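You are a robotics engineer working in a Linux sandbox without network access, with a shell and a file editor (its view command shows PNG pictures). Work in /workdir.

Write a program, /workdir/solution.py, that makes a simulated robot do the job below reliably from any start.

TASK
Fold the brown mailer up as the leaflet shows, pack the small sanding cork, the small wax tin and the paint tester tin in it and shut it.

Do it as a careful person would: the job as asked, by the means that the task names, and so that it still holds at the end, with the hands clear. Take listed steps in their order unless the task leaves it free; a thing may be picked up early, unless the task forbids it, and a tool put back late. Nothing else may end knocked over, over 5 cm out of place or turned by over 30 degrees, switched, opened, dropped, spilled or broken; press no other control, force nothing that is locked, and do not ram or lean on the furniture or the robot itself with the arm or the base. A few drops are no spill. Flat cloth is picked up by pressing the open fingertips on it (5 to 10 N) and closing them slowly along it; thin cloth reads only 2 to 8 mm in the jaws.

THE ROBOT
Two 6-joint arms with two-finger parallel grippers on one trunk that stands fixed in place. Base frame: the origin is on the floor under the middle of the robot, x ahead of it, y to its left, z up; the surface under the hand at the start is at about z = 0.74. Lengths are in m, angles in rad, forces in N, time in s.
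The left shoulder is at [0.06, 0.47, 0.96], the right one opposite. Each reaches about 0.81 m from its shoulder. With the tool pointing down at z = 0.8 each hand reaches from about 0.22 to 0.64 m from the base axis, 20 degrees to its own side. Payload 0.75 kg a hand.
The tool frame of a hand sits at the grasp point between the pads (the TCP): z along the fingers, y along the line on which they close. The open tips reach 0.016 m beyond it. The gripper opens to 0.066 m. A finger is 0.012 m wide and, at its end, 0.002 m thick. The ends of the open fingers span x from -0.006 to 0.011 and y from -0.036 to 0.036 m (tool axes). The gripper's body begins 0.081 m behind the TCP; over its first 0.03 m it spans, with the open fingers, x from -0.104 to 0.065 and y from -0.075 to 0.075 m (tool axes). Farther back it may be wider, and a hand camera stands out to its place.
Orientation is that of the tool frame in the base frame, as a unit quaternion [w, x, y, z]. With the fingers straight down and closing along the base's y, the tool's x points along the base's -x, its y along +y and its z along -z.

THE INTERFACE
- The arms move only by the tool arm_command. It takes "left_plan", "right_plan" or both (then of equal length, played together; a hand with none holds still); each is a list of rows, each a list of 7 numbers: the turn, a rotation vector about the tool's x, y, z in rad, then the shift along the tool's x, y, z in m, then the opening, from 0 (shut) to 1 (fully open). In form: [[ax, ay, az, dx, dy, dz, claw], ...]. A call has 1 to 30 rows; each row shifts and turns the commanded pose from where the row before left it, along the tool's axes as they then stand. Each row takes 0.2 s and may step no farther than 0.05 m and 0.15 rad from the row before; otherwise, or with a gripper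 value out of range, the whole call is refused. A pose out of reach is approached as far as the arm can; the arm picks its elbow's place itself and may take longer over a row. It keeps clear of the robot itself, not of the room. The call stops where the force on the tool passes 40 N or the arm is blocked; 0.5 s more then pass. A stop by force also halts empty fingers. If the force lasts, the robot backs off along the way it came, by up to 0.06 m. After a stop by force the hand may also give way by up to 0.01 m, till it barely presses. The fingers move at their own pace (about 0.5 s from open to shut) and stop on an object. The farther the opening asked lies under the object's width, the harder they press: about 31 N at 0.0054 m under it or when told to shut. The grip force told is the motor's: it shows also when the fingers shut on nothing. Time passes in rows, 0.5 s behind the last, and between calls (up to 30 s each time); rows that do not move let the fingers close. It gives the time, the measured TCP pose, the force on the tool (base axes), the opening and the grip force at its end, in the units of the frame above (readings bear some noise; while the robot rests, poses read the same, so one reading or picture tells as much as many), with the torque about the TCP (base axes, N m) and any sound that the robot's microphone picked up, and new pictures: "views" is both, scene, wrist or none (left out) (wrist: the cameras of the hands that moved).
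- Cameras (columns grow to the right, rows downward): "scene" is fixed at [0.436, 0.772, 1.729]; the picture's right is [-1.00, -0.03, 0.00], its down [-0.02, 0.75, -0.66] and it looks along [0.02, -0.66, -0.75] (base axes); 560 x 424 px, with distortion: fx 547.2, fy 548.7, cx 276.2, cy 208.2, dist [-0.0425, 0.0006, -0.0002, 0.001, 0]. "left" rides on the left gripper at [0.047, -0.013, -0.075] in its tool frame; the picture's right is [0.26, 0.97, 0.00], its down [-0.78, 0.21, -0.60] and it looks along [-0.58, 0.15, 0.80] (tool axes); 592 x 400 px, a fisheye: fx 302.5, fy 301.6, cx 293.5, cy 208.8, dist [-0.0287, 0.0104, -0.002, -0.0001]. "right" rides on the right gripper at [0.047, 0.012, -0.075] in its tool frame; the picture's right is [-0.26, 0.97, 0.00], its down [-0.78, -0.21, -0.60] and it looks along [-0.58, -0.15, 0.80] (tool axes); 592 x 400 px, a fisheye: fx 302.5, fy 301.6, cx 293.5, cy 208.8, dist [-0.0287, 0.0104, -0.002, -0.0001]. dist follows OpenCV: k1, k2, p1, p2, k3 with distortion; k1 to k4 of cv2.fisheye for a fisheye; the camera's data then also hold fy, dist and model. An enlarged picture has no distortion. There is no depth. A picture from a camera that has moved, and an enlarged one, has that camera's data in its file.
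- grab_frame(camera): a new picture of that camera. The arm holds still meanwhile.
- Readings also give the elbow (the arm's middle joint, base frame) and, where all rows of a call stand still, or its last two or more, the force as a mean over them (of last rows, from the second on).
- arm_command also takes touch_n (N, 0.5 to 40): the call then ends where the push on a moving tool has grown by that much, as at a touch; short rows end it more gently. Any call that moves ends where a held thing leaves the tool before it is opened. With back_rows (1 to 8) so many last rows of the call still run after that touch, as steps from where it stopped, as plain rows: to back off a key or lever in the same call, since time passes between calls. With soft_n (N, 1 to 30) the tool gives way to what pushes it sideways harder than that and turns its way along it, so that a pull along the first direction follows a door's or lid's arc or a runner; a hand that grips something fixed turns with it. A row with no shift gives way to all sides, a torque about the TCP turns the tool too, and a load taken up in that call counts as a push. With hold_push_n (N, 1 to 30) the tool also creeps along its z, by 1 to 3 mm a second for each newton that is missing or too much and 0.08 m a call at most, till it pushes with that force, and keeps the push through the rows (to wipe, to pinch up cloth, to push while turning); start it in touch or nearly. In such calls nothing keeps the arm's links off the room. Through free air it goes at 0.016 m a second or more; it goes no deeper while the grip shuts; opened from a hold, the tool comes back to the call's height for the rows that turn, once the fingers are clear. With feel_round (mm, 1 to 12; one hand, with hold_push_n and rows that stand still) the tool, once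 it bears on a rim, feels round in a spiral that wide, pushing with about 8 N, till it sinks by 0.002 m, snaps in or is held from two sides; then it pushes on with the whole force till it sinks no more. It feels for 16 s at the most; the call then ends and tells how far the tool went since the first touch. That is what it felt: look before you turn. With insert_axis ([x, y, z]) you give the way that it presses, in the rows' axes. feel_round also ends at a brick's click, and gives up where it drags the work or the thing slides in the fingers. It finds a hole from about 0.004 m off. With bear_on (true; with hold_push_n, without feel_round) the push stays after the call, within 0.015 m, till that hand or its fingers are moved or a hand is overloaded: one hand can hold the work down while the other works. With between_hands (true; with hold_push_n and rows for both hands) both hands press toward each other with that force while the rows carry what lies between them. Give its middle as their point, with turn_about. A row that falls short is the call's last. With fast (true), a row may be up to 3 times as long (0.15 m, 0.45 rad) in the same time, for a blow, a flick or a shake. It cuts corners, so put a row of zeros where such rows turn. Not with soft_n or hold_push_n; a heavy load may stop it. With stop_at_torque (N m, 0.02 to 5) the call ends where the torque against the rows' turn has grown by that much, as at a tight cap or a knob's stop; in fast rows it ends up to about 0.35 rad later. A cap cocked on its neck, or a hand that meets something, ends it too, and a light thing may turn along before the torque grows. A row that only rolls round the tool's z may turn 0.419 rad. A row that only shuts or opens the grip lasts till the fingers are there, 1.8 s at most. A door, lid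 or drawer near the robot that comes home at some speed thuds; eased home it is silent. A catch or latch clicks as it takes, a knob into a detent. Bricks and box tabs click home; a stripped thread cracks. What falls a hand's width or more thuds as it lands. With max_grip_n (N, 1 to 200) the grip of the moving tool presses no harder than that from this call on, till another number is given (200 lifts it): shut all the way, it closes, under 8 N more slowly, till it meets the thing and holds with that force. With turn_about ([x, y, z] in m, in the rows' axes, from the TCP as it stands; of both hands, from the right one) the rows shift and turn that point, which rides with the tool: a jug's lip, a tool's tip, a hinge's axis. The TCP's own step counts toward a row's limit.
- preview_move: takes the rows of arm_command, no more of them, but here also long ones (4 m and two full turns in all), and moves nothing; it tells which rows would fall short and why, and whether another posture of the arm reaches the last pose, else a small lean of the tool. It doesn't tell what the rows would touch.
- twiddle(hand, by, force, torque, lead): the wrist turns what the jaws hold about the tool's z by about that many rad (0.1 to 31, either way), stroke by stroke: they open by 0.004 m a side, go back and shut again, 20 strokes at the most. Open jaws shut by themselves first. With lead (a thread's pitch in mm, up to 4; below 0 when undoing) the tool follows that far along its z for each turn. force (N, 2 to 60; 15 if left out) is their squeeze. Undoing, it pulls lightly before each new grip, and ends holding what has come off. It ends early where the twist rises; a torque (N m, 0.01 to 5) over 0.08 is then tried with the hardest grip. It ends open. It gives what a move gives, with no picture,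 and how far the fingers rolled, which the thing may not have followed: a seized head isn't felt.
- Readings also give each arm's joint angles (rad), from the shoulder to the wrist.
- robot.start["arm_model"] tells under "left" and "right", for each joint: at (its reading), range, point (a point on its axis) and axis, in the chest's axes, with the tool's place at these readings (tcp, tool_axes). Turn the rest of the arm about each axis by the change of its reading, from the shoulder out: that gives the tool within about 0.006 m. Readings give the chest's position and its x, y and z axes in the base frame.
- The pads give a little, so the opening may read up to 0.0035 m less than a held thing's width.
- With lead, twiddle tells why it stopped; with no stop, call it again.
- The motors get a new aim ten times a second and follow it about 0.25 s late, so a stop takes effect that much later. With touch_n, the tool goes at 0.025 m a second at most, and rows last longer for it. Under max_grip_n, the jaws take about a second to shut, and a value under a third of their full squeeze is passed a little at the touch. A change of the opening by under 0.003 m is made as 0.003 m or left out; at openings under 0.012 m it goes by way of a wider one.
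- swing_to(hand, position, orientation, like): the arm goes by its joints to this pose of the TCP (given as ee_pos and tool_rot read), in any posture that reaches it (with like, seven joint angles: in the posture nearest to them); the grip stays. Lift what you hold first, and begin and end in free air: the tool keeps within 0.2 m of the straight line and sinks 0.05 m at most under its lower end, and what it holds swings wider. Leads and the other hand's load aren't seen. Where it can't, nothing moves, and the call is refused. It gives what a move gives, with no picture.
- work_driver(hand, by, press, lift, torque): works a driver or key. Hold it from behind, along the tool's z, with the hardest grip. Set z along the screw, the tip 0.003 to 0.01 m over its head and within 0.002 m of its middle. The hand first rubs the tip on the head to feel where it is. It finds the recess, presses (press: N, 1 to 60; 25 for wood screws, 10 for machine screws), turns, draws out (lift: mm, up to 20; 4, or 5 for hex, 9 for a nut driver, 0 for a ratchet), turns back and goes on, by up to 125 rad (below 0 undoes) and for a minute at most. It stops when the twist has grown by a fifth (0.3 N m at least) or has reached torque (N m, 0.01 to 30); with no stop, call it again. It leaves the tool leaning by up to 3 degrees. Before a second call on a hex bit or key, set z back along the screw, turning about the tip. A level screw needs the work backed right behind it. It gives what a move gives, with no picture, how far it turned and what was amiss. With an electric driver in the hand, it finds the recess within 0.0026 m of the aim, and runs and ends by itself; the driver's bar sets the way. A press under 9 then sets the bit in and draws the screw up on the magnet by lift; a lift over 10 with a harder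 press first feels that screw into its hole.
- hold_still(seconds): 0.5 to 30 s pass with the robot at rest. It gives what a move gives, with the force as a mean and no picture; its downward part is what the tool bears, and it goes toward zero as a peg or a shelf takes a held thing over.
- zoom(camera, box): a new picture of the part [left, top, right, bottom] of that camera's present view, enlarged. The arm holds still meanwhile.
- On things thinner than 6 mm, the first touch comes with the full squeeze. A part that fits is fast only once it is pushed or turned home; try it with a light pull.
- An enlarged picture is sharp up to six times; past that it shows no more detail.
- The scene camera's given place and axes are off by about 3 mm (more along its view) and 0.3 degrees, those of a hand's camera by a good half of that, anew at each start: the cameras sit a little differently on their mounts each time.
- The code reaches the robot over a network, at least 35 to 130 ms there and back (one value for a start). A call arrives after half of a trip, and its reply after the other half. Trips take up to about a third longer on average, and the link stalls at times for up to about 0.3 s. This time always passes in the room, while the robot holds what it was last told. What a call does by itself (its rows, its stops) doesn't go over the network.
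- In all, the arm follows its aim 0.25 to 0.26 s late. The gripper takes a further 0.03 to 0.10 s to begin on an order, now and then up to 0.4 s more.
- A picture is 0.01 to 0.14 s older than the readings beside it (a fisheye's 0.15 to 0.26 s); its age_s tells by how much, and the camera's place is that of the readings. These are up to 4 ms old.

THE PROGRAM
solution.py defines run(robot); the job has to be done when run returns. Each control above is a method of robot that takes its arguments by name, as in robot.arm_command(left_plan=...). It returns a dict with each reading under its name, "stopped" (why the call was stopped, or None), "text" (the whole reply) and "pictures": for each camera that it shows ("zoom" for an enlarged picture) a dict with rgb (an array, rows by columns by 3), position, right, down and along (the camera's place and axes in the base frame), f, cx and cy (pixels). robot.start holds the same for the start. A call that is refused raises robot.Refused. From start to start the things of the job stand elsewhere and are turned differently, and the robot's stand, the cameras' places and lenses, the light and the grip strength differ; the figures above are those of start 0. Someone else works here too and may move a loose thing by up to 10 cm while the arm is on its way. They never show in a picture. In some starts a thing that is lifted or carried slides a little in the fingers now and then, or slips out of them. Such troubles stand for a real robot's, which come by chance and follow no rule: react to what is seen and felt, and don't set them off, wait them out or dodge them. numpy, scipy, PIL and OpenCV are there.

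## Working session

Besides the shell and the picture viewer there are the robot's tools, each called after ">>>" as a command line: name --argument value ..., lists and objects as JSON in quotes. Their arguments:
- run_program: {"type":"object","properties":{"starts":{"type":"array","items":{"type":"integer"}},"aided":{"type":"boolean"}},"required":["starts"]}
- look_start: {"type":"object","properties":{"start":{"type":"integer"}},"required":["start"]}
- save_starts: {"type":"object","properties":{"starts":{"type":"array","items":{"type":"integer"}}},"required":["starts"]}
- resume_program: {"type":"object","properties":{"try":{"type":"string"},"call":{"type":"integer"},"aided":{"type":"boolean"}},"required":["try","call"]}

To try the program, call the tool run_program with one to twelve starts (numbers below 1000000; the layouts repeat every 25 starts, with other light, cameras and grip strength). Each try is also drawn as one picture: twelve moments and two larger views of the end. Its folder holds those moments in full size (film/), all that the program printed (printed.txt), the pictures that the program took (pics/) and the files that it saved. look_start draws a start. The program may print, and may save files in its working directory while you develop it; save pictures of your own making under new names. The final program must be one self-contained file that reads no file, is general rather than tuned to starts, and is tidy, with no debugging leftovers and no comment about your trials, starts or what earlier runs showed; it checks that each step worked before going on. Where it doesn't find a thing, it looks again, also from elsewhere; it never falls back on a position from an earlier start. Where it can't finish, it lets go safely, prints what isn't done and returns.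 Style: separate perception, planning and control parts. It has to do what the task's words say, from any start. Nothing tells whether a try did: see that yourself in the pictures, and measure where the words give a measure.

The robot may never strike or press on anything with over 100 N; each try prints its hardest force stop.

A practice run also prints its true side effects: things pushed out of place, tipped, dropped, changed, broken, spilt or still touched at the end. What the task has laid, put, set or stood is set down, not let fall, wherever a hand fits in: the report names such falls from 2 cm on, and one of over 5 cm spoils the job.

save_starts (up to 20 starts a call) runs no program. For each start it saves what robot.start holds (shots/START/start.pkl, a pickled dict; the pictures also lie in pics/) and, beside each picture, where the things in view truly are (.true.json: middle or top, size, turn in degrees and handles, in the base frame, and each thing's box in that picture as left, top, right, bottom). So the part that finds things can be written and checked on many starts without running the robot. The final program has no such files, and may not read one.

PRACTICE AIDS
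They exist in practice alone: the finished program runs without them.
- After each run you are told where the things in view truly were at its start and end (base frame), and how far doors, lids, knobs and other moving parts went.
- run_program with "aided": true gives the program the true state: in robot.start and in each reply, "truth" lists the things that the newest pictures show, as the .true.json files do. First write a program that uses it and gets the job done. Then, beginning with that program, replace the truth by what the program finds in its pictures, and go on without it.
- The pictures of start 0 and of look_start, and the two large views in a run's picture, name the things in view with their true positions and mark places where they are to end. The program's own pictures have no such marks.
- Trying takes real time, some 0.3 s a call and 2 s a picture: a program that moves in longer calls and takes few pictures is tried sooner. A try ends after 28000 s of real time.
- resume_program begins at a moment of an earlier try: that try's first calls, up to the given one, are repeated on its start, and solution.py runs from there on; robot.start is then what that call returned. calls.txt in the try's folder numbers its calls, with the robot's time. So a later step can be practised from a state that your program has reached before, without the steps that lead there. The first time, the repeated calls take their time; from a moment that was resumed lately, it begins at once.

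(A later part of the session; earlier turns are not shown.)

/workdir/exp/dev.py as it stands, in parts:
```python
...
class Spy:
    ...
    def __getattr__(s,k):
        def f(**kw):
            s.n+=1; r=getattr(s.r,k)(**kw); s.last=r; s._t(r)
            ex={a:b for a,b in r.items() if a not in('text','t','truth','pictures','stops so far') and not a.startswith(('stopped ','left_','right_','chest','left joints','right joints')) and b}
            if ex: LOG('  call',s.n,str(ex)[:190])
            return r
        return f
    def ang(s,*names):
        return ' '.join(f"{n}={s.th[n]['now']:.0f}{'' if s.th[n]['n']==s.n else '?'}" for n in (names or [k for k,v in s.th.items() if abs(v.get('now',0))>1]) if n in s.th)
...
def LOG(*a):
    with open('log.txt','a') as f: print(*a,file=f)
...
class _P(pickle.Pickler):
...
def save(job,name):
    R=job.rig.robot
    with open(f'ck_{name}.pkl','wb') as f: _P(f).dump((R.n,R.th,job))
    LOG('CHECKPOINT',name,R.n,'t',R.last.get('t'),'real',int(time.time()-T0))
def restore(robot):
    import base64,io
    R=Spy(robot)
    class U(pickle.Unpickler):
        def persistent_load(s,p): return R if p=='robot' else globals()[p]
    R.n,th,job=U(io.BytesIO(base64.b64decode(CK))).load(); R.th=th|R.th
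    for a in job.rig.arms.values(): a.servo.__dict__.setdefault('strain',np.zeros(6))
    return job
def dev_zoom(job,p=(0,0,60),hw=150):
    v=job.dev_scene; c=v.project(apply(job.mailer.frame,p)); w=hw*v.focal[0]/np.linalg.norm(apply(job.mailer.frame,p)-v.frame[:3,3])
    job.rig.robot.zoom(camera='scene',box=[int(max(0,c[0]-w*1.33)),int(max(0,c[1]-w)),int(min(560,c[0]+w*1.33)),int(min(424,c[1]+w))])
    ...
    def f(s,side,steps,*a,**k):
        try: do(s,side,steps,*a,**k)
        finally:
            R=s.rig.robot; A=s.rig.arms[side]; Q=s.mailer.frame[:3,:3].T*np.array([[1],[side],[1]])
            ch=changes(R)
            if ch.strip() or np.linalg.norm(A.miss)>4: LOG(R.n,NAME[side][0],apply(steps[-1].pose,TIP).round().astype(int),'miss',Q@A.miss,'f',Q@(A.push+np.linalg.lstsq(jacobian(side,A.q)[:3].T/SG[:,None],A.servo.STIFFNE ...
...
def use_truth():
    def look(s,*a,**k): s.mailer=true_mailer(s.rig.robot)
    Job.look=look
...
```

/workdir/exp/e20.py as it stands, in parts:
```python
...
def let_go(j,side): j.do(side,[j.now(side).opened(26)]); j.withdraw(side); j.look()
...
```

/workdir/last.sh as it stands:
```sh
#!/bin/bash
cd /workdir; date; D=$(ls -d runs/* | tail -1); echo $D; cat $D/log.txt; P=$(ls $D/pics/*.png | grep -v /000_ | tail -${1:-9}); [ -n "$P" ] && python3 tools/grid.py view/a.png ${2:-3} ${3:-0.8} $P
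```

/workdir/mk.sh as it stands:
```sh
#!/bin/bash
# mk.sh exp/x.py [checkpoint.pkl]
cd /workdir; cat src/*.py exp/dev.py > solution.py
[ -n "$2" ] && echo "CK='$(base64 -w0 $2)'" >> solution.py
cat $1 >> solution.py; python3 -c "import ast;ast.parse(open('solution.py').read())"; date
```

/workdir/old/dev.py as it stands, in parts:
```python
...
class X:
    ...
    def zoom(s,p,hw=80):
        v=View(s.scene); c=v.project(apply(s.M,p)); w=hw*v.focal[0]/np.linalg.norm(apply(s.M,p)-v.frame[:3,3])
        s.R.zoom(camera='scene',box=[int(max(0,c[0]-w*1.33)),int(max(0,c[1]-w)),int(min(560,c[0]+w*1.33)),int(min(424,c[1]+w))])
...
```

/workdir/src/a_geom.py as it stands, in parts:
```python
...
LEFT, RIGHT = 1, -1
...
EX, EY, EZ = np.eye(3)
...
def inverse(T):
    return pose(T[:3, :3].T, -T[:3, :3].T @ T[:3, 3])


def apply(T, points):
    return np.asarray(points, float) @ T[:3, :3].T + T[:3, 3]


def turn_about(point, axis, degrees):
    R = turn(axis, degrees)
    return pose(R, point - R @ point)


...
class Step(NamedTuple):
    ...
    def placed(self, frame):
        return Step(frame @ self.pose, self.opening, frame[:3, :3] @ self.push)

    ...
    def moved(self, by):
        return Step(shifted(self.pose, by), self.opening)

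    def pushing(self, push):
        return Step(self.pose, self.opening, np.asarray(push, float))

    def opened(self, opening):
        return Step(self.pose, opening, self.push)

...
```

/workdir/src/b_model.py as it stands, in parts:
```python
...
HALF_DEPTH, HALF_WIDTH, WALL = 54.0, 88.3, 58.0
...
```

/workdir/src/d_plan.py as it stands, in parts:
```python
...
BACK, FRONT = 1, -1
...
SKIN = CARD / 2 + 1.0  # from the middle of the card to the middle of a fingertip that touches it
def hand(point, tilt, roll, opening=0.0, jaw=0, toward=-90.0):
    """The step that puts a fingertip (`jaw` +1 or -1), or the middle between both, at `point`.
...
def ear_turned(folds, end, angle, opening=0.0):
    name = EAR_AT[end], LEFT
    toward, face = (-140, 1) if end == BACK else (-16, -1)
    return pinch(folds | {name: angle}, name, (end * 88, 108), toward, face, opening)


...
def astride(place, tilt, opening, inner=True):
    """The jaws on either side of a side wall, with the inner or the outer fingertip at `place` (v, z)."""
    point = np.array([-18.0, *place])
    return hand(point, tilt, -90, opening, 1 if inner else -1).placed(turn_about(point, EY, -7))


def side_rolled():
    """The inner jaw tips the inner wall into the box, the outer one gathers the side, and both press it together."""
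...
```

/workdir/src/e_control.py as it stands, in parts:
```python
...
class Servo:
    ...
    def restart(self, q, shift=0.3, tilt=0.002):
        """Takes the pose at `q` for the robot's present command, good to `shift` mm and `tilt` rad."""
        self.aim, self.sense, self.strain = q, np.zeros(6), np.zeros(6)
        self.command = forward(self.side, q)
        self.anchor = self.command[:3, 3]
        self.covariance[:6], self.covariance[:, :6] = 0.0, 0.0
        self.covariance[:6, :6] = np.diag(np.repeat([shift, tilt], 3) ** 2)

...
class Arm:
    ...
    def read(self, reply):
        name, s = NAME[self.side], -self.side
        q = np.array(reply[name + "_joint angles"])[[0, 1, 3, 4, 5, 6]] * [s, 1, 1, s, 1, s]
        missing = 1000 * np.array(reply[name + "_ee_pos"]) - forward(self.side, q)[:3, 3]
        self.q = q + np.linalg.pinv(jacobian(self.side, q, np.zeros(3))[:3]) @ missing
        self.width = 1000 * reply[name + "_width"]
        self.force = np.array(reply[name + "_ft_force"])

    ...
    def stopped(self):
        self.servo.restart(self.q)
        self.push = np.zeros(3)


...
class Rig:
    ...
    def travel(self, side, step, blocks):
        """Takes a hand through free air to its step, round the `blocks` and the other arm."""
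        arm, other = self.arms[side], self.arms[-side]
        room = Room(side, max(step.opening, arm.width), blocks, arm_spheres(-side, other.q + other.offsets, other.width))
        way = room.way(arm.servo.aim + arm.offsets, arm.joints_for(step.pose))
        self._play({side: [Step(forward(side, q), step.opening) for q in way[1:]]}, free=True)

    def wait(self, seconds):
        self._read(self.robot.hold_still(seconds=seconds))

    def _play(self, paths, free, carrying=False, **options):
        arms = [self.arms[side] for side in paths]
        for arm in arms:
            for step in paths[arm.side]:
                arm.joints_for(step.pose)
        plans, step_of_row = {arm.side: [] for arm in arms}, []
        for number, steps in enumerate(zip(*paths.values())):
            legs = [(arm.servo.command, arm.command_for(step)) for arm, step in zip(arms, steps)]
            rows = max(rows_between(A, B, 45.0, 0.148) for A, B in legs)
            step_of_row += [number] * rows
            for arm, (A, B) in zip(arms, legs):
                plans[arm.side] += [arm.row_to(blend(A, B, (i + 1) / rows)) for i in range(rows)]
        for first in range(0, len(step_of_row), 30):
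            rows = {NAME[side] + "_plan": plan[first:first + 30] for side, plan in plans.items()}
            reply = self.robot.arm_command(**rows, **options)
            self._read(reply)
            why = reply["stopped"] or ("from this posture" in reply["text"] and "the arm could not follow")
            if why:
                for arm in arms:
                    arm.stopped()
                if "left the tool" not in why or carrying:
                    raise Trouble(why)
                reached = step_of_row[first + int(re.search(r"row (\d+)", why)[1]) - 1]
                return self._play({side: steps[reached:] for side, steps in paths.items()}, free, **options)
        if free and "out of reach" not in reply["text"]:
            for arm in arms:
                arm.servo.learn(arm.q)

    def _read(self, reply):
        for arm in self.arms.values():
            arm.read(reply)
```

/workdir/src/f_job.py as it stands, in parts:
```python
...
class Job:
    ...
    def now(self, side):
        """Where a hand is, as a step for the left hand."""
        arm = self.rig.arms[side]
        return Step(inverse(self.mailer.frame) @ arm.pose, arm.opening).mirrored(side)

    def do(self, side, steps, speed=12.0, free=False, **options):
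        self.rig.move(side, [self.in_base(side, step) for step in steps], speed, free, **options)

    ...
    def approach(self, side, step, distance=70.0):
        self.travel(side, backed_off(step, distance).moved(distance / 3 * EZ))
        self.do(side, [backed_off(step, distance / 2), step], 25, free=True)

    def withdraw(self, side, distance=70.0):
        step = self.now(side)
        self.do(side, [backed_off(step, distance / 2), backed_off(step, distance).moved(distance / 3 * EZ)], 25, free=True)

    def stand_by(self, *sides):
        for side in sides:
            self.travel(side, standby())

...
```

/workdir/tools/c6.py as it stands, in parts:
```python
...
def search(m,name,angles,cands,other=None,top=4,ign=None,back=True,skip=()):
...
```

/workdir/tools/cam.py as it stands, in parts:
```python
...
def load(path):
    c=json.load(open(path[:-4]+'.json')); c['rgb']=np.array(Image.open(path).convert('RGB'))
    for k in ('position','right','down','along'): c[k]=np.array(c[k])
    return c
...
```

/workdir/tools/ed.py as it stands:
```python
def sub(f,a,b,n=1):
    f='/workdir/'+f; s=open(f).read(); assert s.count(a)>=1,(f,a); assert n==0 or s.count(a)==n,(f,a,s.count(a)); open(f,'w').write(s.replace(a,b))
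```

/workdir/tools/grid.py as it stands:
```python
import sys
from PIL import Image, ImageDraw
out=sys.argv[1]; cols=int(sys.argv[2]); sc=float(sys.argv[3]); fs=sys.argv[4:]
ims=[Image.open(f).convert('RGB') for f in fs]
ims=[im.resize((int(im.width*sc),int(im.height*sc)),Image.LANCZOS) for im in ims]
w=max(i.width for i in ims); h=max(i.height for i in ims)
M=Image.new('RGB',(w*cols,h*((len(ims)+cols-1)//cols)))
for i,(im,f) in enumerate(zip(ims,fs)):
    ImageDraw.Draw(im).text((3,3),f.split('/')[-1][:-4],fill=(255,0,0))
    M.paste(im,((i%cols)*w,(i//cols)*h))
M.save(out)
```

>>> resume_program --try "036_start19" --call 208 --aided true

```text
start 19: the program ran to its end; ended at 474 s after 31 calls; force stops 0; side effects: none; picture: runs/037_start19/film.png
truly, at the start (base frame, m): brown mailer middle [0.297, -0.059, 0.741], turned -90.0 degrees; small sanding cork middle [0.324, 0.331, 0.749], turned 111.0 degrees; brown mailer inside top [0.301, -0.059, 0.743], turned -90.0 degrees; small wax tin middle [0.401, 0.208, 0.75], turned 74.0 degrees; paint tester tin middle [0.493, 0.274, 0.753], turned -133.0 degrees; brown mailer back wall middle [0.38, -0.059, 0.741], turned to -0.0 degrees (shut 90.0, open 0.0); brown mailer left back ear middle [0.378, 0.05, 0.741], turned to 0.0 degrees (shut 90.0, open 0.0); brown mailer left outer wall middle [0.296, 0.058, 0.741], turned to -0.0 degrees (shut 90.0, open 0.0); brown mailer left wall top middle [0.296, 0.091, 0.741], turned to 0.0 degrees (shut 90.0, open 0.0); brown mailer lid middle [0.461, -0.059, 0.741], turned to -0.0 degrees (shut 90.0, open 0.0); brown mailer left lid wing middle [0.461, 0.04, 0.741], turned to 0.0 degrees (shut 90.0, open 0.0); brown mailer front wall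 middle [0.214, -0.059, 0.741], turned to -0.0 degrees (shut 90.0, open 0.0); brown mailer left inner wall middle [0.296, 0.123, 0.741], turned to 0.0 degrees (shut 90.0, open 0.0); brown mailer left front ear middle [0.215, 0.049, 0.741], turned to -0.0 degrees (shut 90.0, open 0.0); brown mailer right back ear middle [0.378, -0.167, 0.741], turned to 0.0 degrees (shut 90.0, open 0.0); brown mailer right outer wall middle [0.297, -0.177, 0.741], turned to -0.0 degrees (shut 90.0, open 0.0)
truly, at the end (base frame, m): brown mailer middle [0.433, -0.037, 0.741], turned -94.0 degrees; small sanding cork middle [0.324, 0.331, 0.749], turned 111.0 degrees; brown mailer inside top [0.437, -0.037, 0.743], turned -94.0 degrees; small wax tin middle [0.408, 0.349, 0.75], turned 74.0 degrees; paint tester tin middle [0.493, 0.274, 0.753], turned -133.0 degrees; brown mailer left wall top middle [0.44, 0.086, 0.79], turned to 54.9 degrees (shut 90.0, open 0.0); brown mailer left inner wall middle [0.439, 0.062, 0.81], turned to 39.3 degrees (shut 90.0, open 0.0); brown mailer right inner wall middle [0.421, -0.218, 0.743], turned to 0.7 degrees (shut 90.0, open 0.0); brown mailer left lid wing middle [0.509, 0.057, 0.851], turned to 1.3 degrees (shut 90.0, open 0.0); brown mailer left outer wall middle [0.439, 0.069, 0.764], turned to 51.6 degrees (shut 90.0, open 0.0); brown mailer right lid wing middle [0.497, -0.139, 0.851], turned to 0.0 degrees (shut 90.0, open 0.0); brown mailer right wall top middle [0.423, -0.186, 0.742], turned to 0.8 degrees (shut 90.0, open 0.0); brown mailer left front ear middle [0.405, 0.051, 0.772], turned to 87.3 degrees (shut 90.0, open 0.0); brown mailer right front ear middle [0.392, -0.128, 0.771], turned to 69.3 degrees (shut 90.0, open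 0.0); brown mailer left back ear middle [0.473, 0.046, 0.772], turned to 88.9 degrees (shut 90.0, open 0.0); brown mailer right outer wall middle [0.425, -0.154, 0.742], turned to 0.5 degrees (shut 90.0, open 0.0)
truly, parts that move: brown mailer back wall turns from 90 (shut) to 0 (open) degrees: -0 at the start, -0 to 88.6 on the way, 81.4 at the end; brown mailer left back ear turns from 90 (shut) to 0 (open) degrees: 0 at the start, 0 to 166.9 on the way, 88.9 at the end; brown mailer left outer wall turns from 90 (shut) to 0 (open) degrees: -0 at the start, -0 to 90.5 on the way, 51.6 at the end; brown mailer left wall top turns from 90 (shut) to 0 (open) degrees: 0 at the start, 0 to 96.1 on the way, 54.9 at the end; brown mailer lid turns from 90 (shut) to 0 (open) degrees: -0 at the start, -0.3 to -0 on the way, -0.2 at the end; brown mailer left lid wing turns from 90 (shut) to 0 (open) degrees: 0 at the start, 0 to 1.5 on the way, 1.3 at the end; brown mailer front wall turns from 90 (shut) to 0 (open) degrees: -0 at the start, -0 to 89.5 on the way, 83.8 at the end; brown mailer left inner wall turns from 90 (shut) to 0 (open) degrees: 0 at the start, 0 to 74 on the way, 39.3 at the end
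```

```bash
cd /workdir && ./last.sh 4 2 0.9
```

```text
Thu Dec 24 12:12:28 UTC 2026
runs/037_start19
209 r [-54  33  35] miss [0.8 1.2 0.2] f [ 1.6 -2.8 -0.5] w26 front=84 back=66 feL=88 beL=89 oL=50 tL=32 iL=9 wL=1 feR=71 beR=70 box 425 -34 741 yaw -90 tilt 0
213 r [34 93 36] miss [ 0.8  1.9 -0.5] f [ 5.7 -4.9 -6.6] w2 back=87 beR=67 box 434 -35 742 yaw -94 tilt 0
215 l [-17 102  71] miss [1.3 2.3 0.7] f [-0.3 -0.1 -0.8] w62 back=89 feL=90 beL=90 oL=90 tL=37 
216 l [-17  98  51] miss [ 2.5 -1.3  5.5] f [-0.3  0.  -3.4] w62 tL=68 iL=18 
217 l [-17  85  53] miss [2.2 0.9 2.9] f [-0.3 -0.1 -2. ] w40 tL=78 
218 l [-18  76  51] miss [3.2 1.9 3. ] f [-0.  -0.8 -2.2] w29 tL=85 
219 l [-18  78  43] miss [ 3.  -0.7  6.3] f [ 0.9 -0.9 -5.2] w26 tL=92 iL=23 
220 l [-18  80  34] miss [ 3.6 -0.2  8.2] f [ 0.4 -0.6 -4.7] w21 tL=95 iL=47 
221 l [-18  85  30] miss [ 5.3 -3.1 12. ] f [-0.3  0.2 -7.1] w14 iL=65 
pinch 30 None   14.0
223 l [-18  85  30] miss [ 3.7 -3.8  6.7] f [-1.9  1.9 -3.3] w22 oL=89 iL=58 
224 l [-18  85  18] miss [-0.2 -4.8  4.6] f [ 0.4  0.2 -4.3] w22 front=85 tL=96 iL=65 
225 l [-18  85  18] miss [-0.1 -4.5  4.2] f [ 0.6  0.  -4.3] w20 tL=90 iL=73 
pinch 18 None   19.5
227 l [-18  85  18] miss [ 0.7 -4.3  2.8] f [-1.1  1.8 -1.3] w22 tL=91 iL=71 box 436 -35 742 yaw -94 tilt 0
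228 l [-18  85   6] miss [-0.3 -5.7  7.9] f [-0.9  1.8 -3.3] w23  
229 l [-18  79  14] miss [-1.2 -0.4  0.5] f [ 0.1 -0.1 -0.2] w40 tL=89 iL=65 
230 l [-32  80 134] miss [ 0.5 -0.5  1.1] f [ 0.2 -0.2 -1.2] w40 back=87 feL=87 tL=55 iL=39 box 433 -37 741 yaw -94 tilt 0
232 r [28 94 26] miss [-1.8  0.2 -1.4] f [-1.4  1.5  3. ] w26 front=84 back=81 beL=89 
233 r [-11 111 105] miss [-0.6 -0.2  0.2] f [ 0.3 -0.1 -1.1] w26 feR=69 
CHECKPOINT side1 235 t None real 239
every row is in reach
t: 472.0
left_ee_pos: [0.423, 0.2192, 0.9128]
left_tool_rot: [0.102, 0.445, 0.863, -0.216]
left_ft_force: [7.7, -2.7, -1.5]
left_torque: [0.09, 0.13, -0.14]
left_width: 0.0619
left_finger_force: 0.1
l 472.0 [ 0.4 -0.2  0.2]
238 l [-30 250 170] miss [ 0.7  1.4 -0.3] f [-1.2  0.3  0.9] w62 oL=52 
[ 0.8  1.4 -0.3]
[-0.6  0.7 -0.3]
```

```bash
cd /workdir && cat tools/ed.py; python3 - <<'E'
import json
for t in json.load(open('/workdir/shots/19/pics/000_scene.true.json')) if True else []:
    if isinstance(t,dict) and ('inner' in t['name'] or 'top' in t['name'] or 'outer' in t['name'] or t['name']=='brown mailer'): print(t)
exec(open('/workdir/tools/ed.py').read())
sub('src/e_control.py','''                for arm in arms:
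                    arm.stopped()''','''                for arm in self.arms.values():
                    arm.stopped()''')
sub('src/e_control.py','''        self.servo.restart(self.q)
        self.push''','''        self.servo.restart(self.q, 6.0, 0.025)
        self.push''')
E
sed -n '1,/^def roll/p' exp/e20.py | head -n -1 > exp/e21.py; cat >> exp/e21.py <<'E'
def info(j,tag):
    R=j.rig.robot; j.look(); M=inverse(j.mailer.frame)
    LOG(tag,R.n,'ff',R.last.get('left_finger_force'),'w',j.rig.arms[LEFT].width,*[f"{n[5:10]} {R.th[n]['now']}{'' if R.th[n]['n']==R.n else '?'} {apply(M,np.array(R.th[n]['centre'])*1000)[1:]}" for n in ('left outer wall','left wall top','left inner wall','left back ear','left front ear')])
def run(robot):
    use_truth(); j=restore(robot); j.look(); side=LEFT; R=j.rig.robot
    let_go(j,-side); f=j.mailer.folds; e=f['back ear',-side]; j.approach(-side,ear_turned(f,BACK,e,24))
    s=ear_turned(f|{'back':87},BACK,e); j.do(-side,[ear_turned(f,BACK,e),s,s.pushing(-8*EZ)]); j.look()
    S=side_rolled(); j.travel(side,S[0].moved([0,35,5]))
    j.do(side,S[:9]); j.do(side,[astride((HALF_WIDTH+SKIN+1,z),t,w,False) for z,t,w in ((34,2,26),(24,0,30))]); info(j,'down'); save(j,'astride')
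    j.do(side,[astride((HALF_WIDTH+SKIN+1,z),t,w,False) for z,t,w in ((16,0,34),(9,0,36))]); info(j,'low')
    for w in (28,22,16,0):
        j.do(side,[astride((HALF_WIDTH+SKIN,9),0,max(w,10),False).opened(w)]); info(j,w)
    dev_zoom(j,(0,80,30),60); R.grab_frame(camera='left'); R.grab_frame(camera='right')
    s=j.now(side)
    for p in ((0,0,6),(0,0,-15),(0,6,0),(0,-6,0)):
        j.do(side,[s.pushing(p)]*2); info(j,p)
E
./mk.sh exp/e21.py runs/036_start19/ck_raised.pkl
```

```text
def sub(f,a,b,n=1):
    f='/workdir/'+f; s=open(f).read(); assert s.count(a)>=1,(f,a); assert n==0 or s.count(a)==n,(f,a,s.count(a)); open(f,'w').write(s.replace(a,b))
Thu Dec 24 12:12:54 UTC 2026
```

>>> resume_program --try "036_start19" --call 208 --aided true

```text
start 19: the program ran to its end; ended at 456 s after 20 calls; force stops 0; side effects: wm box right back ear is still touched; wm box left side is still touched; wm box left inner is still touched; picture: runs/038_start19/film.png
truly, at the start (base frame, m): brown mailer middle [0.297, -0.059, 0.741], turned -90.0 degrees; small sanding cork middle [0.324, 0.331, 0.749], turned 111.0 degrees; brown mailer inside top [0.301, -0.059, 0.743], turned -90.0 degrees; small wax tin middle [0.401, 0.208, 0.75], turned 74.0 degrees; paint tester tin middle [0.493, 0.274, 0.753], turned -133.0 degrees; brown mailer back wall middle [0.38, -0.059, 0.741], turned to -0.0 degrees (shut 90.0, open 0.0); brown mailer left back ear middle [0.378, 0.05, 0.741], turned to 0.0 degrees (shut 90.0, open 0.0); brown mailer left outer wall middle [0.296, 0.058, 0.741], turned to -0.0 degrees (shut 90.0, open 0.0); brown mailer left wall top middle [0.296, 0.091, 0.741], turned to 0.0 degrees (shut 90.0, open 0.0); brown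 mailer lid middle [0.461, -0.059, 0.741], turned to -0.0 degrees (shut 90.0, open 0.0); brown mailer left lid wing middle [0.461, 0.04, 0.741], turned to 0.0 degrees (shut 90.0, open 0.0); brown mailer front wall middle [0.214, -0.059, 0.741], turned to -0.0 degrees (shut 90.0, open 0.0); brown mailer left inner wall middle [0.296, 0.123, 0.741], turned to 0.0 degrees (shut 90.0, open 0.0); brown mailer left front ear middle [0.215, 0.049, 0.741], turned to -0.0 degrees (shut 90.0, open 0.0); brown mailer right back ear middle [0.378, -0.167, 0.741], turned to 0.0 degrees (shut 90.0, open 0.0); brown mailer right outer wall middle [0.297, -0.177, 0.741], turned to -0.0 degrees (shut 90.0, open 0.0)
truly, at the end (base frame, m): brown mailer middle [0.437, -0.037, 0.742], turned -94.0 degrees; small sanding cork middle [0.324, 0.331, 0.749], turned 111.0 degrees; brown mailer inside top [0.441, -0.037, 0.743], turned -94.0 degrees; small wax tin middle [0.408, 0.349, 0.75], turned 74.0 degrees; paint tester tin middle [0.493, 0.274, 0.753], turned -133.0 degrees; brown mailer left front ear middle [0.411, 0.051, 0.772], turned to 89.5 degrees (shut 90.0, open 0.0); brown mailer right back ear middle [0.461, -0.133, 0.769], turned to 67.0 degrees (shut 90.0, open 0.0); brown mailer left outer wall middle [0.444, 0.051, 0.771], turned to 90.0 degrees (shut 90.0, open 0.0); brown mailer left inner wall middle [0.443, 0.045, 0.774], turned to 111.0 degrees (shut 90.0, open 0.0); brown mailer left wall top middle [0.443, 0.048, 0.801], turned to 69.0 degrees (shut 90.0, open 0.0); brown mailer left back ear middle [0.473, 0.046, 0.769], turned to 89.5 degrees (shut 90.0, open 0.0); brown mailer right outer wall middle [0.428, -0.154, 0.742], turned to 0.9 degrees (shut 90.0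, open 0.0); brown mailer right front ear middle [0.396, -0.126, 0.771], turned to 70.6 degrees (shut 90.0, open 0.0); brown mailer right lid wing middle [0.481, -0.139, 0.852], turned to 0.0 degrees (shut 90.0, open 0.0); brown mailer right wall top middle [0.426, -0.186, 0.742], turned to 0.8 degrees (shut 90.0, open 0.0); brown mailer front wall middle [0.381, -0.032, 0.77], turned to 84.8 degrees (shut 90.0, open 0.0)
truly, parts that move: brown mailer back wall turns from 90 (shut) to 0 (open) degrees: -0 at the start, -0 to 90 on the way, 90 at the end; brown mailer left back ear turns from 90 (shut) to 0 (open) degrees: 0 at the start, 0 to 90 on the way, 89.5 at the end; brown mailer left outer wall turns from 90 (shut) to 0 (open) degrees: -0 at the start, -0 to 90.4 on the way, 90 at the end; brown mailer left wall top turns from 90 (shut) to 0 (open) degrees: 0 at the start, 0 to 94.8 on the way, 69 at the end; brown mailer lid turns from 90 (shut) to 0 (open) degrees: -0 at the start, -0.3 to -0 on the way, -0.3 at the end; brown mailer left lid wing turns from 90 (shut) to 0 (open) degrees: 0 at the start, 0 to 1.4 on the way, 1.4 at the end; brown mailer front wall turns from 90 (shut) to 0 (open) degrees: -0 at the start, -0 to 88.1 on the way, 84.8 at the end; brown mailer left inner wall turns from 90 (shut) to 0 (open) degrees: 0 at the start, 0 to 111.2 on the way, 111 at the end
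```

```bash
cd /workdir && ./last.sh 3 3 0.9
```

```text
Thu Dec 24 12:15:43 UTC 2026
runs/038_start19
209 r [-54  33  35] miss [-0.2 -0.2  0.5] f [ 2.9 -4.  -2.9] w26 front=84 back=66 feL=88 beL=89 oL=50 tL=32 iL=9 wL=1 feR=71 beR=70 box 425 -34 741 yaw -90 tilt 0
213 r [34 93 36] miss [1.  1.5 0.4] f [ 3.2 -3.  -6.8] w2 back=87 beR=67 box 435 -34 742 yaw -94 tilt 0
215 l [-18  78  43] miss [ 3.1 -0.9  6.1] f [-0.7  0.5 -3.2] w26 back=90 feL=90 beL=90 oL=90 tL=92 iL=24 
216 l [-18  76  24] miss [2.3 0.1 3.6] f [-1.7  1.4  0.1] w29 tL=94 iL=54 
down 216 ff 0.8 w 28.7 outer 90.3 [88.2 31. ] wall  93.6 [84.1 59. ] inner 54.1 [66.1 35. ] back  89.8 [84.2 29. ] front 89.9 [84.9 31. ]
CHECKPOINT astride 216 t 445.6 real 42
217 l [-18  73   9] miss [1.7 0.2 4. ] f [ 2.  -2.5 -5.3] w35 iL=57 
low 217 ff 2.1 w 34.6 outer 90.3 [88.2 31. ] wall  94.5 [84.1 59. ] inner 56.7 [67.1 34. ] back  89.8 [84.2 29. ] front 89.8 [84.9 31. ]
218 l [-18  76   9] miss [4.2 0.2 2.4] f [ 0.1 -0.7 -3.2] w26 tL=95 iL=65 box 436 -36 741 yaw -94 tilt 0
28 218 ff 3.4 w 26.200000000000003 outer 90.3 [88.2 31. ] wall  94.8 [85.2 59. ] inner 65.1 [72.2 32. ] back  89.8 [85.2 29. ] front 89.8 [84.9 31. ]
219 l [-18  79   9] miss [1.9 0.8 2.4] f [-0.8  0.6  0.3] w23 oL=89 tL=90 iL=74 
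22 219 ff 4.4 w 23.099999999999998 outer 88.9 [89.2 31. ] wall  89.9 [86.2 59. ] inner 73.8 [74.2 32. ] back  89.4 [85.2 28. ] front 89.3 [85.9 31. ]
220 l [-18  82   9] miss [2.1 1.1 2.9] f [-1.2  0.9  0.6] w17 tL=76 iL=95 
16 220 ff 5.0 w 16.9 outer 89.1 [89.2 31. ] wall  76.2 [86.2 61. ] inner 94.6 [78.2 33. ] back  89.5 [85.2 29. ] front 89.4 [85.9 31. ]
221 l [-18  85   9] miss [2.9 1.2 2.8] f [-1.9  1.4  1.2] w8 oL=90 tL=69 iL=111 
0 221 ff 16.0 w 8.5 outer 90.0 [88.3 31. ] wall  69.3 [85.2 61. ] inner 110.7 [82.2 33. ] back  89.5 [85.3 29. ] front 89.5 [85. 31.]
(0, 0, 6) 225 ff 16.1 w 8.5 outer 90.0 [88.2 33. ] wall  68.8 [84.2 63. ] inner 111.2 [82.2 35. ] back  89.5 [84.3 30. ] front 89.5 [84.9 33. ]
(0, 0, -15) 226 ff 16.0 w 8.5 outer 90.0 [88.3 31. ] wall  69.2 [85.2 61. ] inner 110.9 [82.2 33. ] back  89.5 [85.3 28. ] front 89.5 [86. 31.]
227 l [-15  86  12] miss [5.  4.2 0.3] f [-0.7  4.2 -3.6] w8 beR=64 box 438 -33 742 yaw -96 tilt 0
(0, 6, 0) 227 ff 16.6 w 8.5 outer 90.0 [88.6 31. ] wall  69.4 [84.5 61. ] inner 110.6 [82.5 34. ] back  89.5 [85.6 29. ] front 89.5 [85.1 32. ]
228 l [-15  86  12] miss [-3.9 -4.1  0.7] f [ 1.5 -5.1 -0. ] w8 beR=67 box 437 -36 742 yaw -94 tilt 0
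(0, -6, 0) 228 ff 16.4 w 8.5 outer 90.0 [87.3 31. ] wall  69.1 [84.2 61. ] inner 111.0 [81.2 34. ] back  89.5 [84.3 29. ] front 89.5 [85. 32.]
```

View /workdir/view/a.png

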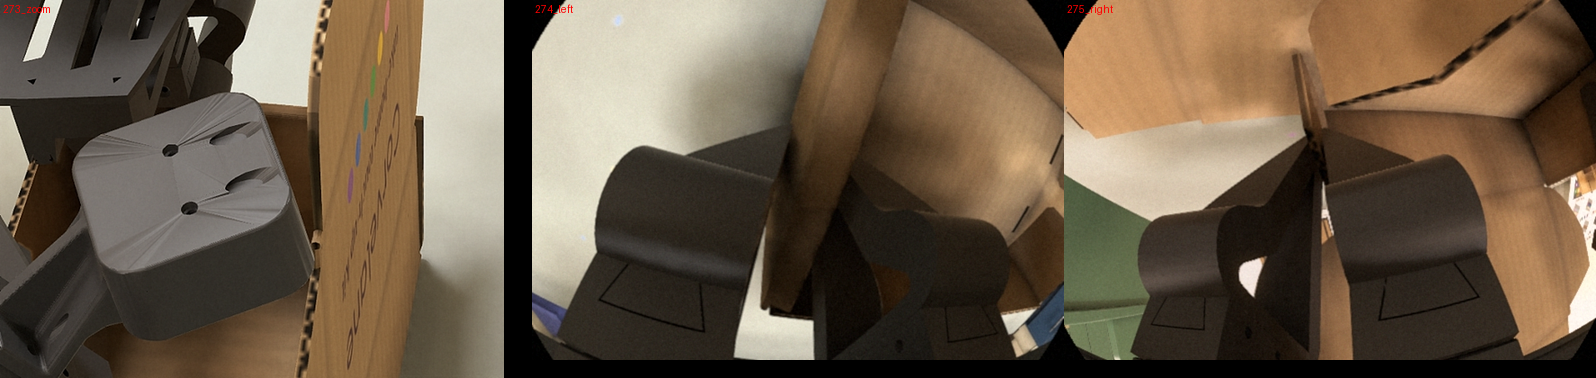

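```bash
cd /workdir && sed -n '1,/^def run/p' exp/e21.py | head -n -1 > exp/e22.py; cat >> exp/e22.py <<'E'
def run(robot):
    use_truth(); j=restore(robot); j.look(); side=LEFT; R=j.rig.robot
    j.do(side,[astride((HALF_WIDTH+SKIN+1,z),t,w,False) for z,t,w in ((16,0,34),(9,0,36))])
    A=lambda w: astride((HALF_WIDTH+SKIN,9),0,max(w,10),False).opened(w)
    j.do(side,[A(w) for w in (30,24,18,12,0)]); j.do(side,[A(0)]); info(j,'shut')
    for w in (12,16,24): j.do(side,[A(w)]); info(j,w)
    if j.mailer.folds['inner',side]<80:
        j.do(side,[A(w) for w in (18,12,0)]); j.do(side,[A(0)]); info(j,'shut')
        for g in (6,3,1): j.do(side,[A(0)]*3,max_grip_n=g); info(j,('g',g))
        for w in (12,16,24): j.do(side,[A(w)],max_grip_n=200); info(j,w)
    j.do(side,[j.now(side).opened(40)]); j.withdraw(side,90); j.look(); j.stand_by(side); j.look(); dev_zoom(j,(0,80,30),70)
    let_go(j,-side); j.stand_by(-side); j.rig.wait(.5); R.grab_frame(camera='right'); info(j,'end'); save(j,'side1')
E
./mk.sh exp/e22.py runs/038_start19/ck_astride.pkl
```

```text
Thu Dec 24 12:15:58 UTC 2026
```

>>> resume_program --try "038_start19" --call 216 --aided true

```text
start 19: the program ran to its end; ended at 467 s after 15 calls; force stops 0; side effects: none; picture: runs/039_start19/film.png
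truly, at the start (base frame, m): brown mailer middle [0.297, -0.059, 0.741], turned -90.0 degrees; small sanding cork middle [0.324, 0.331, 0.749], turned 111.0 degrees; brown mailer inside top [0.301, -0.059, 0.743], turned -90.0 degrees; small wax tin middle [0.401, 0.208, 0.75], turned 74.0 degrees; paint tester tin middle [0.493, 0.274, 0.753], turned -133.0 degrees; brown mailer back wall middle [0.38, -0.059, 0.741], turned to -0.0 degrees (shut 90.0, open 0.0); brown mailer left back ear middle [0.378, 0.05, 0.741], turned to 0.0 degrees (shut 90.0, open 0.0); brown mailer left outer wall middle [0.296, 0.058, 0.741], turned to -0.0 degrees (shut 90.0, open 0.0); brown mailer left wall top middle [0.296, 0.091, 0.741], turned to 0.0 degrees (shut 90.0, open 0.0); brown mailer lid middle [0.461, -0.059, 0.741], turned to -0.0 degrees (shut 90.0, open 0.0); brown mailer left lid wing middle [0.461, 0.04, 0.741], turned to 0.0 degrees (shut 90.0, open 0.0); brown mailer front wall middle [0.214, -0.059, 0.741], turned to -0.0 degrees (shut 90.0, open 0.0); brown mailer left inner wall middle [0.296, 0.123, 0.741], turned to 0.0 degrees (shut 90.0, open 0.0); brown mailer left front ear middle [0.215, 0.049, 0.741], turned to -0.0 degrees (shut 90.0, open 0.0); brown mailer right back ear middle [0.378, -0.167, 0.741], turned to 0.0 degrees (shut 90.0, open 0.0); brown mailer right outer wall middle [0.297, -0.177, 0.741], turned to -0.0 degrees (shut 90.0, open 0.0)
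truly, at the end (base frame, m): brown mailer middle [0.435, -0.036, 0.741], turned -94.0 degrees; small sanding cork middle [0.324, 0.331, 0.749], turned 111.0 degrees; brown mailer inside top [0.439, -0.036, 0.743], turned -94.0 degrees; small wax tin middle [0.408, 0.349, 0.75], turned 74.0 degrees; paint tester tin middle [0.493, 0.274, 0.753], turned -133.0 degrees; brown mailer right inner wall middle [0.424, -0.217, 0.744], turned to 0.7 degrees (shut 90.0, open 0.0); brown mailer left lid wing middle [0.492, 0.059, 0.853], turned to 1.3 degrees (shut 90.0, open 0.0); brown mailer right lid wing middle [0.48, -0.137, 0.853], turned to 0.0 degrees (shut 90.0, open 0.0); brown mailer right wall top middle [0.426, -0.185, 0.742], turned to 0.8 degrees (shut 90.0, open 0.0); brown mailer left wall top middle [0.44, 0.049, 0.801], turned to 69.8 degrees (shut 90.0, open 0.0); brown mailer right front ear middle [0.395, -0.126, 0.771], turned to 70.6 degrees (shut 90.0, open 0.0); brown mailer left outer wall middle [0.441, 0.053, 0.771], turned to 89.6 degrees (shut 90.0, open 0.0); brown mailer left front ear middle [0.407, 0.051, 0.771], turned to 89.5 degrees (shut 90.0, open 0.0); brown mailer right outer wall middle [0.428, -0.153, 0.742], turned to 0.8 degrees (shut 90.0, open 0.0); brown mailer left inner wall middle [0.44, 0.044, 0.773], turned to 106.3 degrees (shut 90.0, open 0.0); brown mailer right back ear middle [0.461, -0.132, 0.769], turned to 67.4 degrees (shut 90.0, open 0.0)
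truly, parts that move: brown mailer back wall turns from 90 (shut) to 0 (open) degrees: -0 at the start, -0 to 91.5 on the way, 91.4 at the end; brown mailer left back ear turns from 90 (shut) to 0 (open) degrees: 0 at the start, 0 to 90 on the way, 89.5 at the end; brown mailer left outer wall turns from 90 (shut) to 0 (open) degrees: -0 at the start, -0 to 90.4 on the way, 89.6 at the end; brown mailer left wall top turns from 90 (shut) to 0 (open) degrees: 0 at the start, 0 to 94.4 on the way, 69.8 at the end; brown mailer lid turns from 90 (shut) to 0 (open) degrees: -0 at the start, -0.3 to -0 on the way, -0.3 at the end; brown mailer left lid wing turns from 90 (shut) to 0 (open) degrees: 0 at the start, 0 to 1.4 on the way, 1.3 at the end; brown mailer front wall turns from 90 (shut) to 0 (open) degrees: -0 at the start, -0 to 88.1 on the way, 84.3 at the end; brown mailer left inner wall turns from 90 (shut) to 0 (open) degrees: 0 at the start, 0 to 110.6 on the way, 106.3 at the end
```

```bash
cd /workdir && ./last.sh 2 2 1
```

```text
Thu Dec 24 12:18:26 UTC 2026
runs/039_start19
217 l [-18  73   9] miss [2.  0.2 3.2] f [ 1.2 -1.7 -4.1] w34 front=85 back=90 feL=90 beL=90 oL=90 tL=94 iL=57 wL=1 feR=71 beR=67 box 435 -34 741 yaw -94 tilt 0
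218 l [-18  85   9] miss [ 2.7 -0.7  3.5] f [-0.1 -0.  -2.4] w8 tL=70 iL=110 box 435 -36 742 yaw -94 tilt 0
219 l [-18  85   9] miss [ 2.7 -0.6  3.6] f [-0.1 -0.1 -2.4] w8  
shut 219 ff 13.5 w 8.5 outer 90.0 [88.2 31. ] wall  69.5 [85.2 61. ] inner 110.6 [82.1 34. ] back  89.5 [85.2 29. ] front 89.5 [84.9 31. ]
220 l [-18  84   9] miss [1.9 0.9 2.2] f [ 0.2 -0.5 -1.2] w12 iL=107 
12 220 ff 1.7 w 12.200000000000001 outer 89.7 [88.2 31. ] wall  70.1 [85.2 61. ] inner 106.7 [80.2 33. ] back  89.5 [85.2 28. ] front 89.5 [84.8 31. ]
16 221 ff 0.3 w 16.2 outer 89.7 [88.2 32. ] wall  69.9 [85.1 62. ] inner 106.6 [80.2 35. ] back  89.5 [85.2 30. ] front 89.5 [84.8 33. ]
24 222 ff 0.0 w 24.400000000000002 outer 89.7 [88.2 33. ] wall  69.9 [85.1 63. ] inner 106.6 [80.2 35. ] back  89.5 [85.2 30. ] front 89.5 [84.8 33. ]
224 l [-28  78 129] miss [0.4 0.5 1.1] f [ 0.4 -0.5 -0.7] w40 back=92 
end 231 ff None w 62.4 outer 89.6 [89.2 31. ] wall  69.8 [85.1 61. ] inner 106.3 [80.2 33. ] back  89.5? [85.2 31. ] front 89.5 [84.8 31. ]
CHECKPOINT side1 231 t None real 92
```

View /workdir/view/a.png

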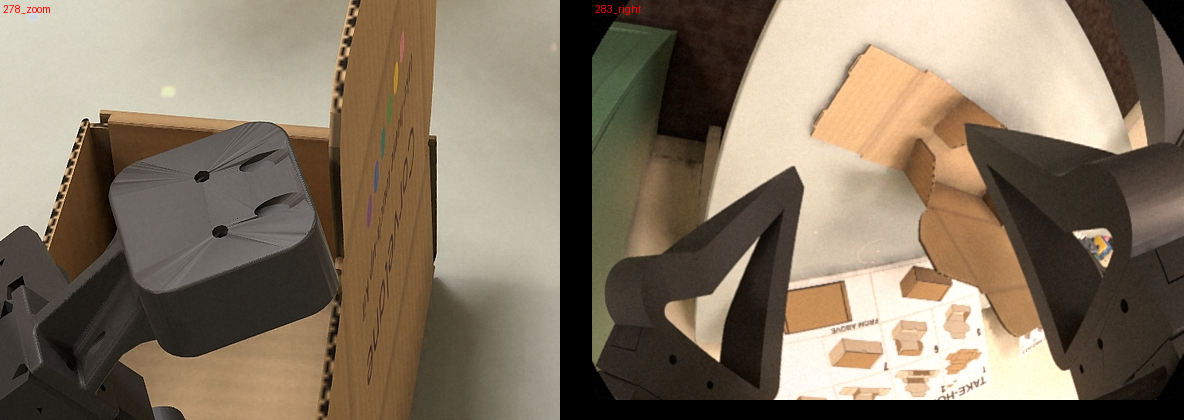

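```bash
cd /workdir && python3 - <<'E'
exec(open('/workdir/tools/ed.py').read())
sub('exp/dev.py',"""            if ex: LOG('  call',s.n,str(ex)[:190])""","""            if ex: LOG('  call',s.n,str(ex)[:190])
            for l in r.get('text','').split('\\n'):
                if re.search('click|thud|sound|crack|hear',l): LOG('  SOUND',s.n,l[:150])""")
E
sed -n '1,/^def run/p' exp/e21.py | head -n -1 > exp/e23.py; cat >> exp/e23.py <<'E'
def run(robot):
    use_truth(); j=restore(robot); j.look(); side=LEFT; R=j.rig.robot
    j.do(side,[astride((HALF_WIDTH+SKIN+1,z),t,w,False) for z,t,w in ((16,0,34),(9,0,36))])
    A=lambda w: astride((HALF_WIDTH+SKIN,9),0,max(w,10),False).opened(w)
    j.do(side,[A(w) for w in (30,24,18,12,0)]); LOG([k for k in R.last],[l[:100] for l in R.last['text'].split('\n') if not l.startswith(('left_','right_','chest'))]); j.do(side,[A(0)]); info(j,'shut')
    for w in (12,24): j.do(side,[A(w)]); info(j,w)
    j.withdraw(side,70); j.look()
    s=astride((82,64),0,0); j.do(side,[s.moved(15*EZ)],free=True); j.do(side,[s],5)
    for f in (4,8,14,20,28,36): j.do(side,[s.pushing(-f*EZ)]*2); info(j,f)
    j.do(side,[s,s.moved(30*EZ)]); info(j,'off'); j.stand_by(side); let_go(j,-side); j.stand_by(-side); save(j,'side1')
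    j.travel(RIGHT,hand([-10,20,100],15,0,66).placed(turn_about(np.array([-10.,20,100]),EZ,0))); j.rig.wait(.5); R.grab_frame(camera='right'); info(j,'end')
    R.zoom(camera='right',box=[170,40,420,210])
E
./mk.sh exp/e23.py runs/038_start19/ck_astride.pkl
```

```text
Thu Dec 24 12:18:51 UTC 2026
```

>>> resume_program --try "038_start19" --call 216 --aided true

```text
start 19: the program crashed; ended at 461 s after 14 calls; force stops 1, the hardest at 40 N; side effects: wm box right back ear is still touched; wm box left roll is still touched; wm box left inner is still touched; picture: runs/040_start19/film.png
truly, at the start (base frame, m): brown mailer middle [0.297, -0.059, 0.741], turned -90.0 degrees; small sanding cork middle [0.324, 0.331, 0.749], turned 111.0 degrees; brown mailer inside top [0.301, -0.059, 0.743], turned -90.0 degrees; small wax tin middle [0.401, 0.208, 0.75], turned 74.0 degrees; paint tester tin middle [0.493, 0.274, 0.753], turned -133.0 degrees; brown mailer back wall middle [0.38, -0.059, 0.741], turned to -0.0 degrees (shut 90.0, open 0.0); brown mailer left back ear middle [0.378, 0.05, 0.741], turned to 0.0 degrees (shut 90.0, open 0.0); brown mailer left outer wall middle [0.296, 0.058, 0.741], turned to -0.0 degrees (shut 90.0, open 0.0); brown mailer left wall top middle [0.296, 0.091, 0.741], turned to 0.0 degrees (shut 90.0, open 0.0); brown mailer lid middle [0.461, -0.059, 0.741], turned to -0.0 degrees (shut 90.0, open 0.0); brown mailer left lid wing middle [0.461, 0.04, 0.741], turned to 0.0 degrees (shut 90.0, open 0.0); brown mailer front wall middle [0.214, -0.059, 0.741], turned to -0.0 degrees (shut 90.0, open 0.0); brown mailer left inner wall middle [0.296, 0.123, 0.741], turned to 0.0 degrees (shut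 90.0, open 0.0); brown mailer left front ear middle [0.215, 0.049, 0.741], turned to -0.0 degrees (shut 90.0, open 0.0); brown mailer right back ear middle [0.378, -0.167, 0.741], turned to 0.0 degrees (shut 90.0, open 0.0); brown mailer right outer wall middle [0.297, -0.177, 0.741], turned to -0.0 degrees (shut 90.0, open 0.0)
truly, at the end (base frame, m): brown mailer middle [0.435, -0.036, 0.742], turned -94.0 degrees; small sanding cork middle [0.324, 0.331, 0.749], turned 111.0 degrees; brown mailer inside top [0.439, -0.036, 0.743], turned -94.0 degrees; small wax tin middle [0.408, 0.349, 0.75], turned 74.0 degrees; paint tester tin middle [0.493, 0.274, 0.753], turned -133.0 degrees; brown mailer right back ear middle [0.461, -0.132, 0.769], turned to 66.9 degrees (shut 90.0, open 0.0); brown mailer left wall top middle [0.44, 0.05, 0.801], turned to 69.1 degrees (shut 90.0, open 0.0); brown mailer left front ear middle [0.407, 0.051, 0.771], turned to 89.4 degrees (shut 90.0, open 0.0); brown mailer left inner wall middle [0.439, 0.033, 0.777], turned to 83.3 degrees (shut 90.0, open 0.0); brown mailer left outer wall middle [0.441, 0.053, 0.771], turned to 89.3 degrees (shut 90.0, open 0.0); brown mailer right outer wall middle [0.428, -0.153, 0.742], turned to 0.8 degrees (shut 90.0, open 0.0); brown mailer right front ear middle [0.395, -0.126, 0.771], turned to 70.6 degrees (shut 90.0, open 0.0); brown mailer right lid wing middle [0.48, -0.137, 0.853], turned to 0.0 degrees (shut 90.0, open 0.0); brown mailer right wall top middle [0.426, -0.185, 0.743], turned to 0.8 degrees (shut 90.0, open 0.0); brown mailer left lid wing middle [0.492, 0.059, 0.853], turned to 1.3 degrees (shut 90.0, open 0.0); brown mailer right inner wall middle [0.424, -0.217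, 0.744], turned to 0.7 degrees (shut 90.0, open 0.0)
truly, parts that move: brown mailer back wall turns from 90 (shut) to 0 (open) degrees: -0 at the start, -0 to -0 on the way, -0 at the end; brown mailer left back ear turns from 90 (shut) to 0 (open) degrees: 0 at the start, 0 to 89.8 on the way, 89.5 at the end; brown mailer left outer wall turns from 90 (shut) to 0 (open) degrees: -0 at the start, -0 to 90.3 on the way, 89.3 at the end; brown mailer left wall top turns from 90 (shut) to 0 (open) degrees: 0 at the start, 0 to 94.4 on the way, 69.1 at the end; brown mailer lid turns from 90 (shut) to 0 (open) degrees: -0 at the start, -0 to -0 on the way, -0 at the end; brown mailer left lid wing turns from 90 (shut) to 0 (open) degrees: 0 at the start, 0 to 1.4 on the way, 1.3 at the end; brown mailer front wall turns from 90 (shut) to 0 (open) degrees: -0 at the start, -0 to 84.9 on the way, 84.4 at the end; brown mailer left inner wall turns from 90 (shut) to 0 (open) degrees: 0 at the start, 0 to 110.6 on the way, 83.3 at the end
Traceback (most recent call last):
  File "solution.py", line 972, in run
    for f in (4,8,14,20,28,36): j.do(side,[s.pushing(-f*EZ)]*2); info(j,f)
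                                ~~~~^^^^^^^^^^^^^^^^^^^^^^^^^^^
  File "solution.py", line 923, in f
    try: do(s,side,steps,*a,**k)
         ~~^^^^^^^^^^^^^^^^^^^^^
  File "solution.py", line 777, in do
    self.rig.move(side, [self.in_base(side, step) for step in steps], speed, free, **options)
    ~~~~~~~~~~~~~^^^^^^^^^^^^^^^^^^^^^^^^^^^^^^^^^^^^^^^^^^^^^^^^^^^^^^^^^^^^^^^^^^^^^^^^^^^^
  File "solution.py", line 688, in move
    self.follow({side: steps}, speed, free, **options)
    ~~~~~~~~~~~^^^^^^^^^^^^^^^^^^^^^^^^^^^^^^^^^^^^^^^
  File "solution.py", line 701, in follow
    self._play({side: steps[1:] for side, steps in dense.items()}, free, **options)
    ~~~~~~~~~~^^^^^^^^^^^^^^^^^^^^^^^^^^^^^^^^^^^^^^^^^^^^^^^^^^^^^^^^^^^^^^^^^^^^^
  File "solution.py", line 744, in _play
    raise Trouble(why)
<run_path>.Trouble: stopped in row 2 (left hand): the force on the tool passed its limit at 40 N (the readings are from after the stop); the commanded pose is now the measured one
```

```bash
cd /workdir && ./last.sh 2 2 1
```

```text
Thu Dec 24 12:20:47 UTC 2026
runs/040_start19
217 l [-18  73   9] miss [2.  0.2 3.2] f [ 1.2 -1.7 -4.1] w34 front=85 back=90 feL=90 beL=90 oL=90 tL=94 iL=57 wL=1 feR=71 beR=67 box 435 -34 741 yaw -94 tilt 0
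218 l [-18  85   9] miss [ 2.7 -0.7  3.5] f [-0.1 -0.  -2.4] w8 tL=70 iL=110 box 435 -36 742 yaw -94 tilt 0
['stopped', 'text', 't', 'left_ee_pos', 'left_tool_rot', 'left_ft_force', 'left_torque', 'left_width', 'left_finger_force', 'left_joint angles', 'left_elbow', 'right_ee_pos', 'right_tool_rot', 'right_ft_force', 'right_torque', 'right_width', 'right_finger_force', 'right_joint angles', 'right_elbow', "left joints allow a turn about the tool's z of", 'chest position', 'chest axes', 'truth', 'pictures'] ['t: 448.1', "left joints allow a turn about the tool's z of: [0.698, -5.236]"]
219 l [-18  85   9] miss [ 2.7 -0.6  3.6] f [-0.1 -0.1 -2.4] w8  
shut 219 ff 13.5 w 8.5 outer 90.0 [88.2 31. ] wall  69.5 [85.2 61. ] inner 110.6 [82.1 34. ] back  89.5 [85.2 29. ] front 89.5 [84.9 31. ]
220 l [-18  84   9] miss [1.9 0.9 2.2] f [ 0.2 -0.5 -1.2] w12 iL=107 
12 220 ff 1.7 w 12.200000000000001 outer 89.7 [88.2 31. ] wall  70.1 [85.2 61. ] inner 106.7 [80.2 33. ] back  89.5 [85.2 28. ] front 89.5 [84.8 31. ]
24 221 ff 0.3 w 24.400000000000002 outer 89.7 [88.2 32. ] wall  69.9 [85.1 62. ] inner 106.6 [80.2 35. ] back  89.5 [85.2 30. ] front 89.5 [84.8 33. ]
4 225 ff 15.9 w 0.0 outer 89.6 [88.2 31. ] wall  69.9 [85.1 61. ] inner 106.5 [80.2 33. ] back  89.5 [85.2 28. ] front 89.5 [84.8 31. ]
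8 226 ff 16.8 w 0.0 outer 89.6 [88.2 31. ] wall  70.2 [85.1 61. ] inner 106.1 [80.2 33. ] back  89.5 [85.2 28. ] front 89.4 [84.8 31. ]
14 227 ff 16.5 w 0.0 outer 89.6 [89.2 31. ] wall  70.4 [85.1 61. ] inner 105.8 [80.2 33. ] back  89.5 [85.2 28. ] front 89.4 [84.8 31. ]
228 l [-18  83  64] miss [-0.3  1.4 -2.4] f [ -0.4   0.4 -17.5] w0 tL=71 iL=106 
20 228 ff 16.4 w 0.0 outer 89.5 [89.1 31. ] wall  70.6 [85.1 61. ] inner 105.6 [80.2 33. ] back  89.5 [85.2 28. ] front 89.4 [84.8 31. ]
28 229 ff 16.5 w 0.0 outer 89.5 [89.1 31. ] wall  70.9 [85.1 61. ] inner 105.2 [80.2 33. ] back  89.5 [85.2 28. ] front 89.4 [84.8 31. ]
  call 230 {'stopped': 'stopped in row 2 (left hand): the force on the tool passed its limit at 40 N (the readings are from after the stop); the commanded pose is now the measured one'}
230 l [-18  83  64] miss [0. 0. 0.] f [0. 0. 0.] w5 iL=92 ls: cannot access 'runs/040_start19/pics/*.png': No such file or directory
```

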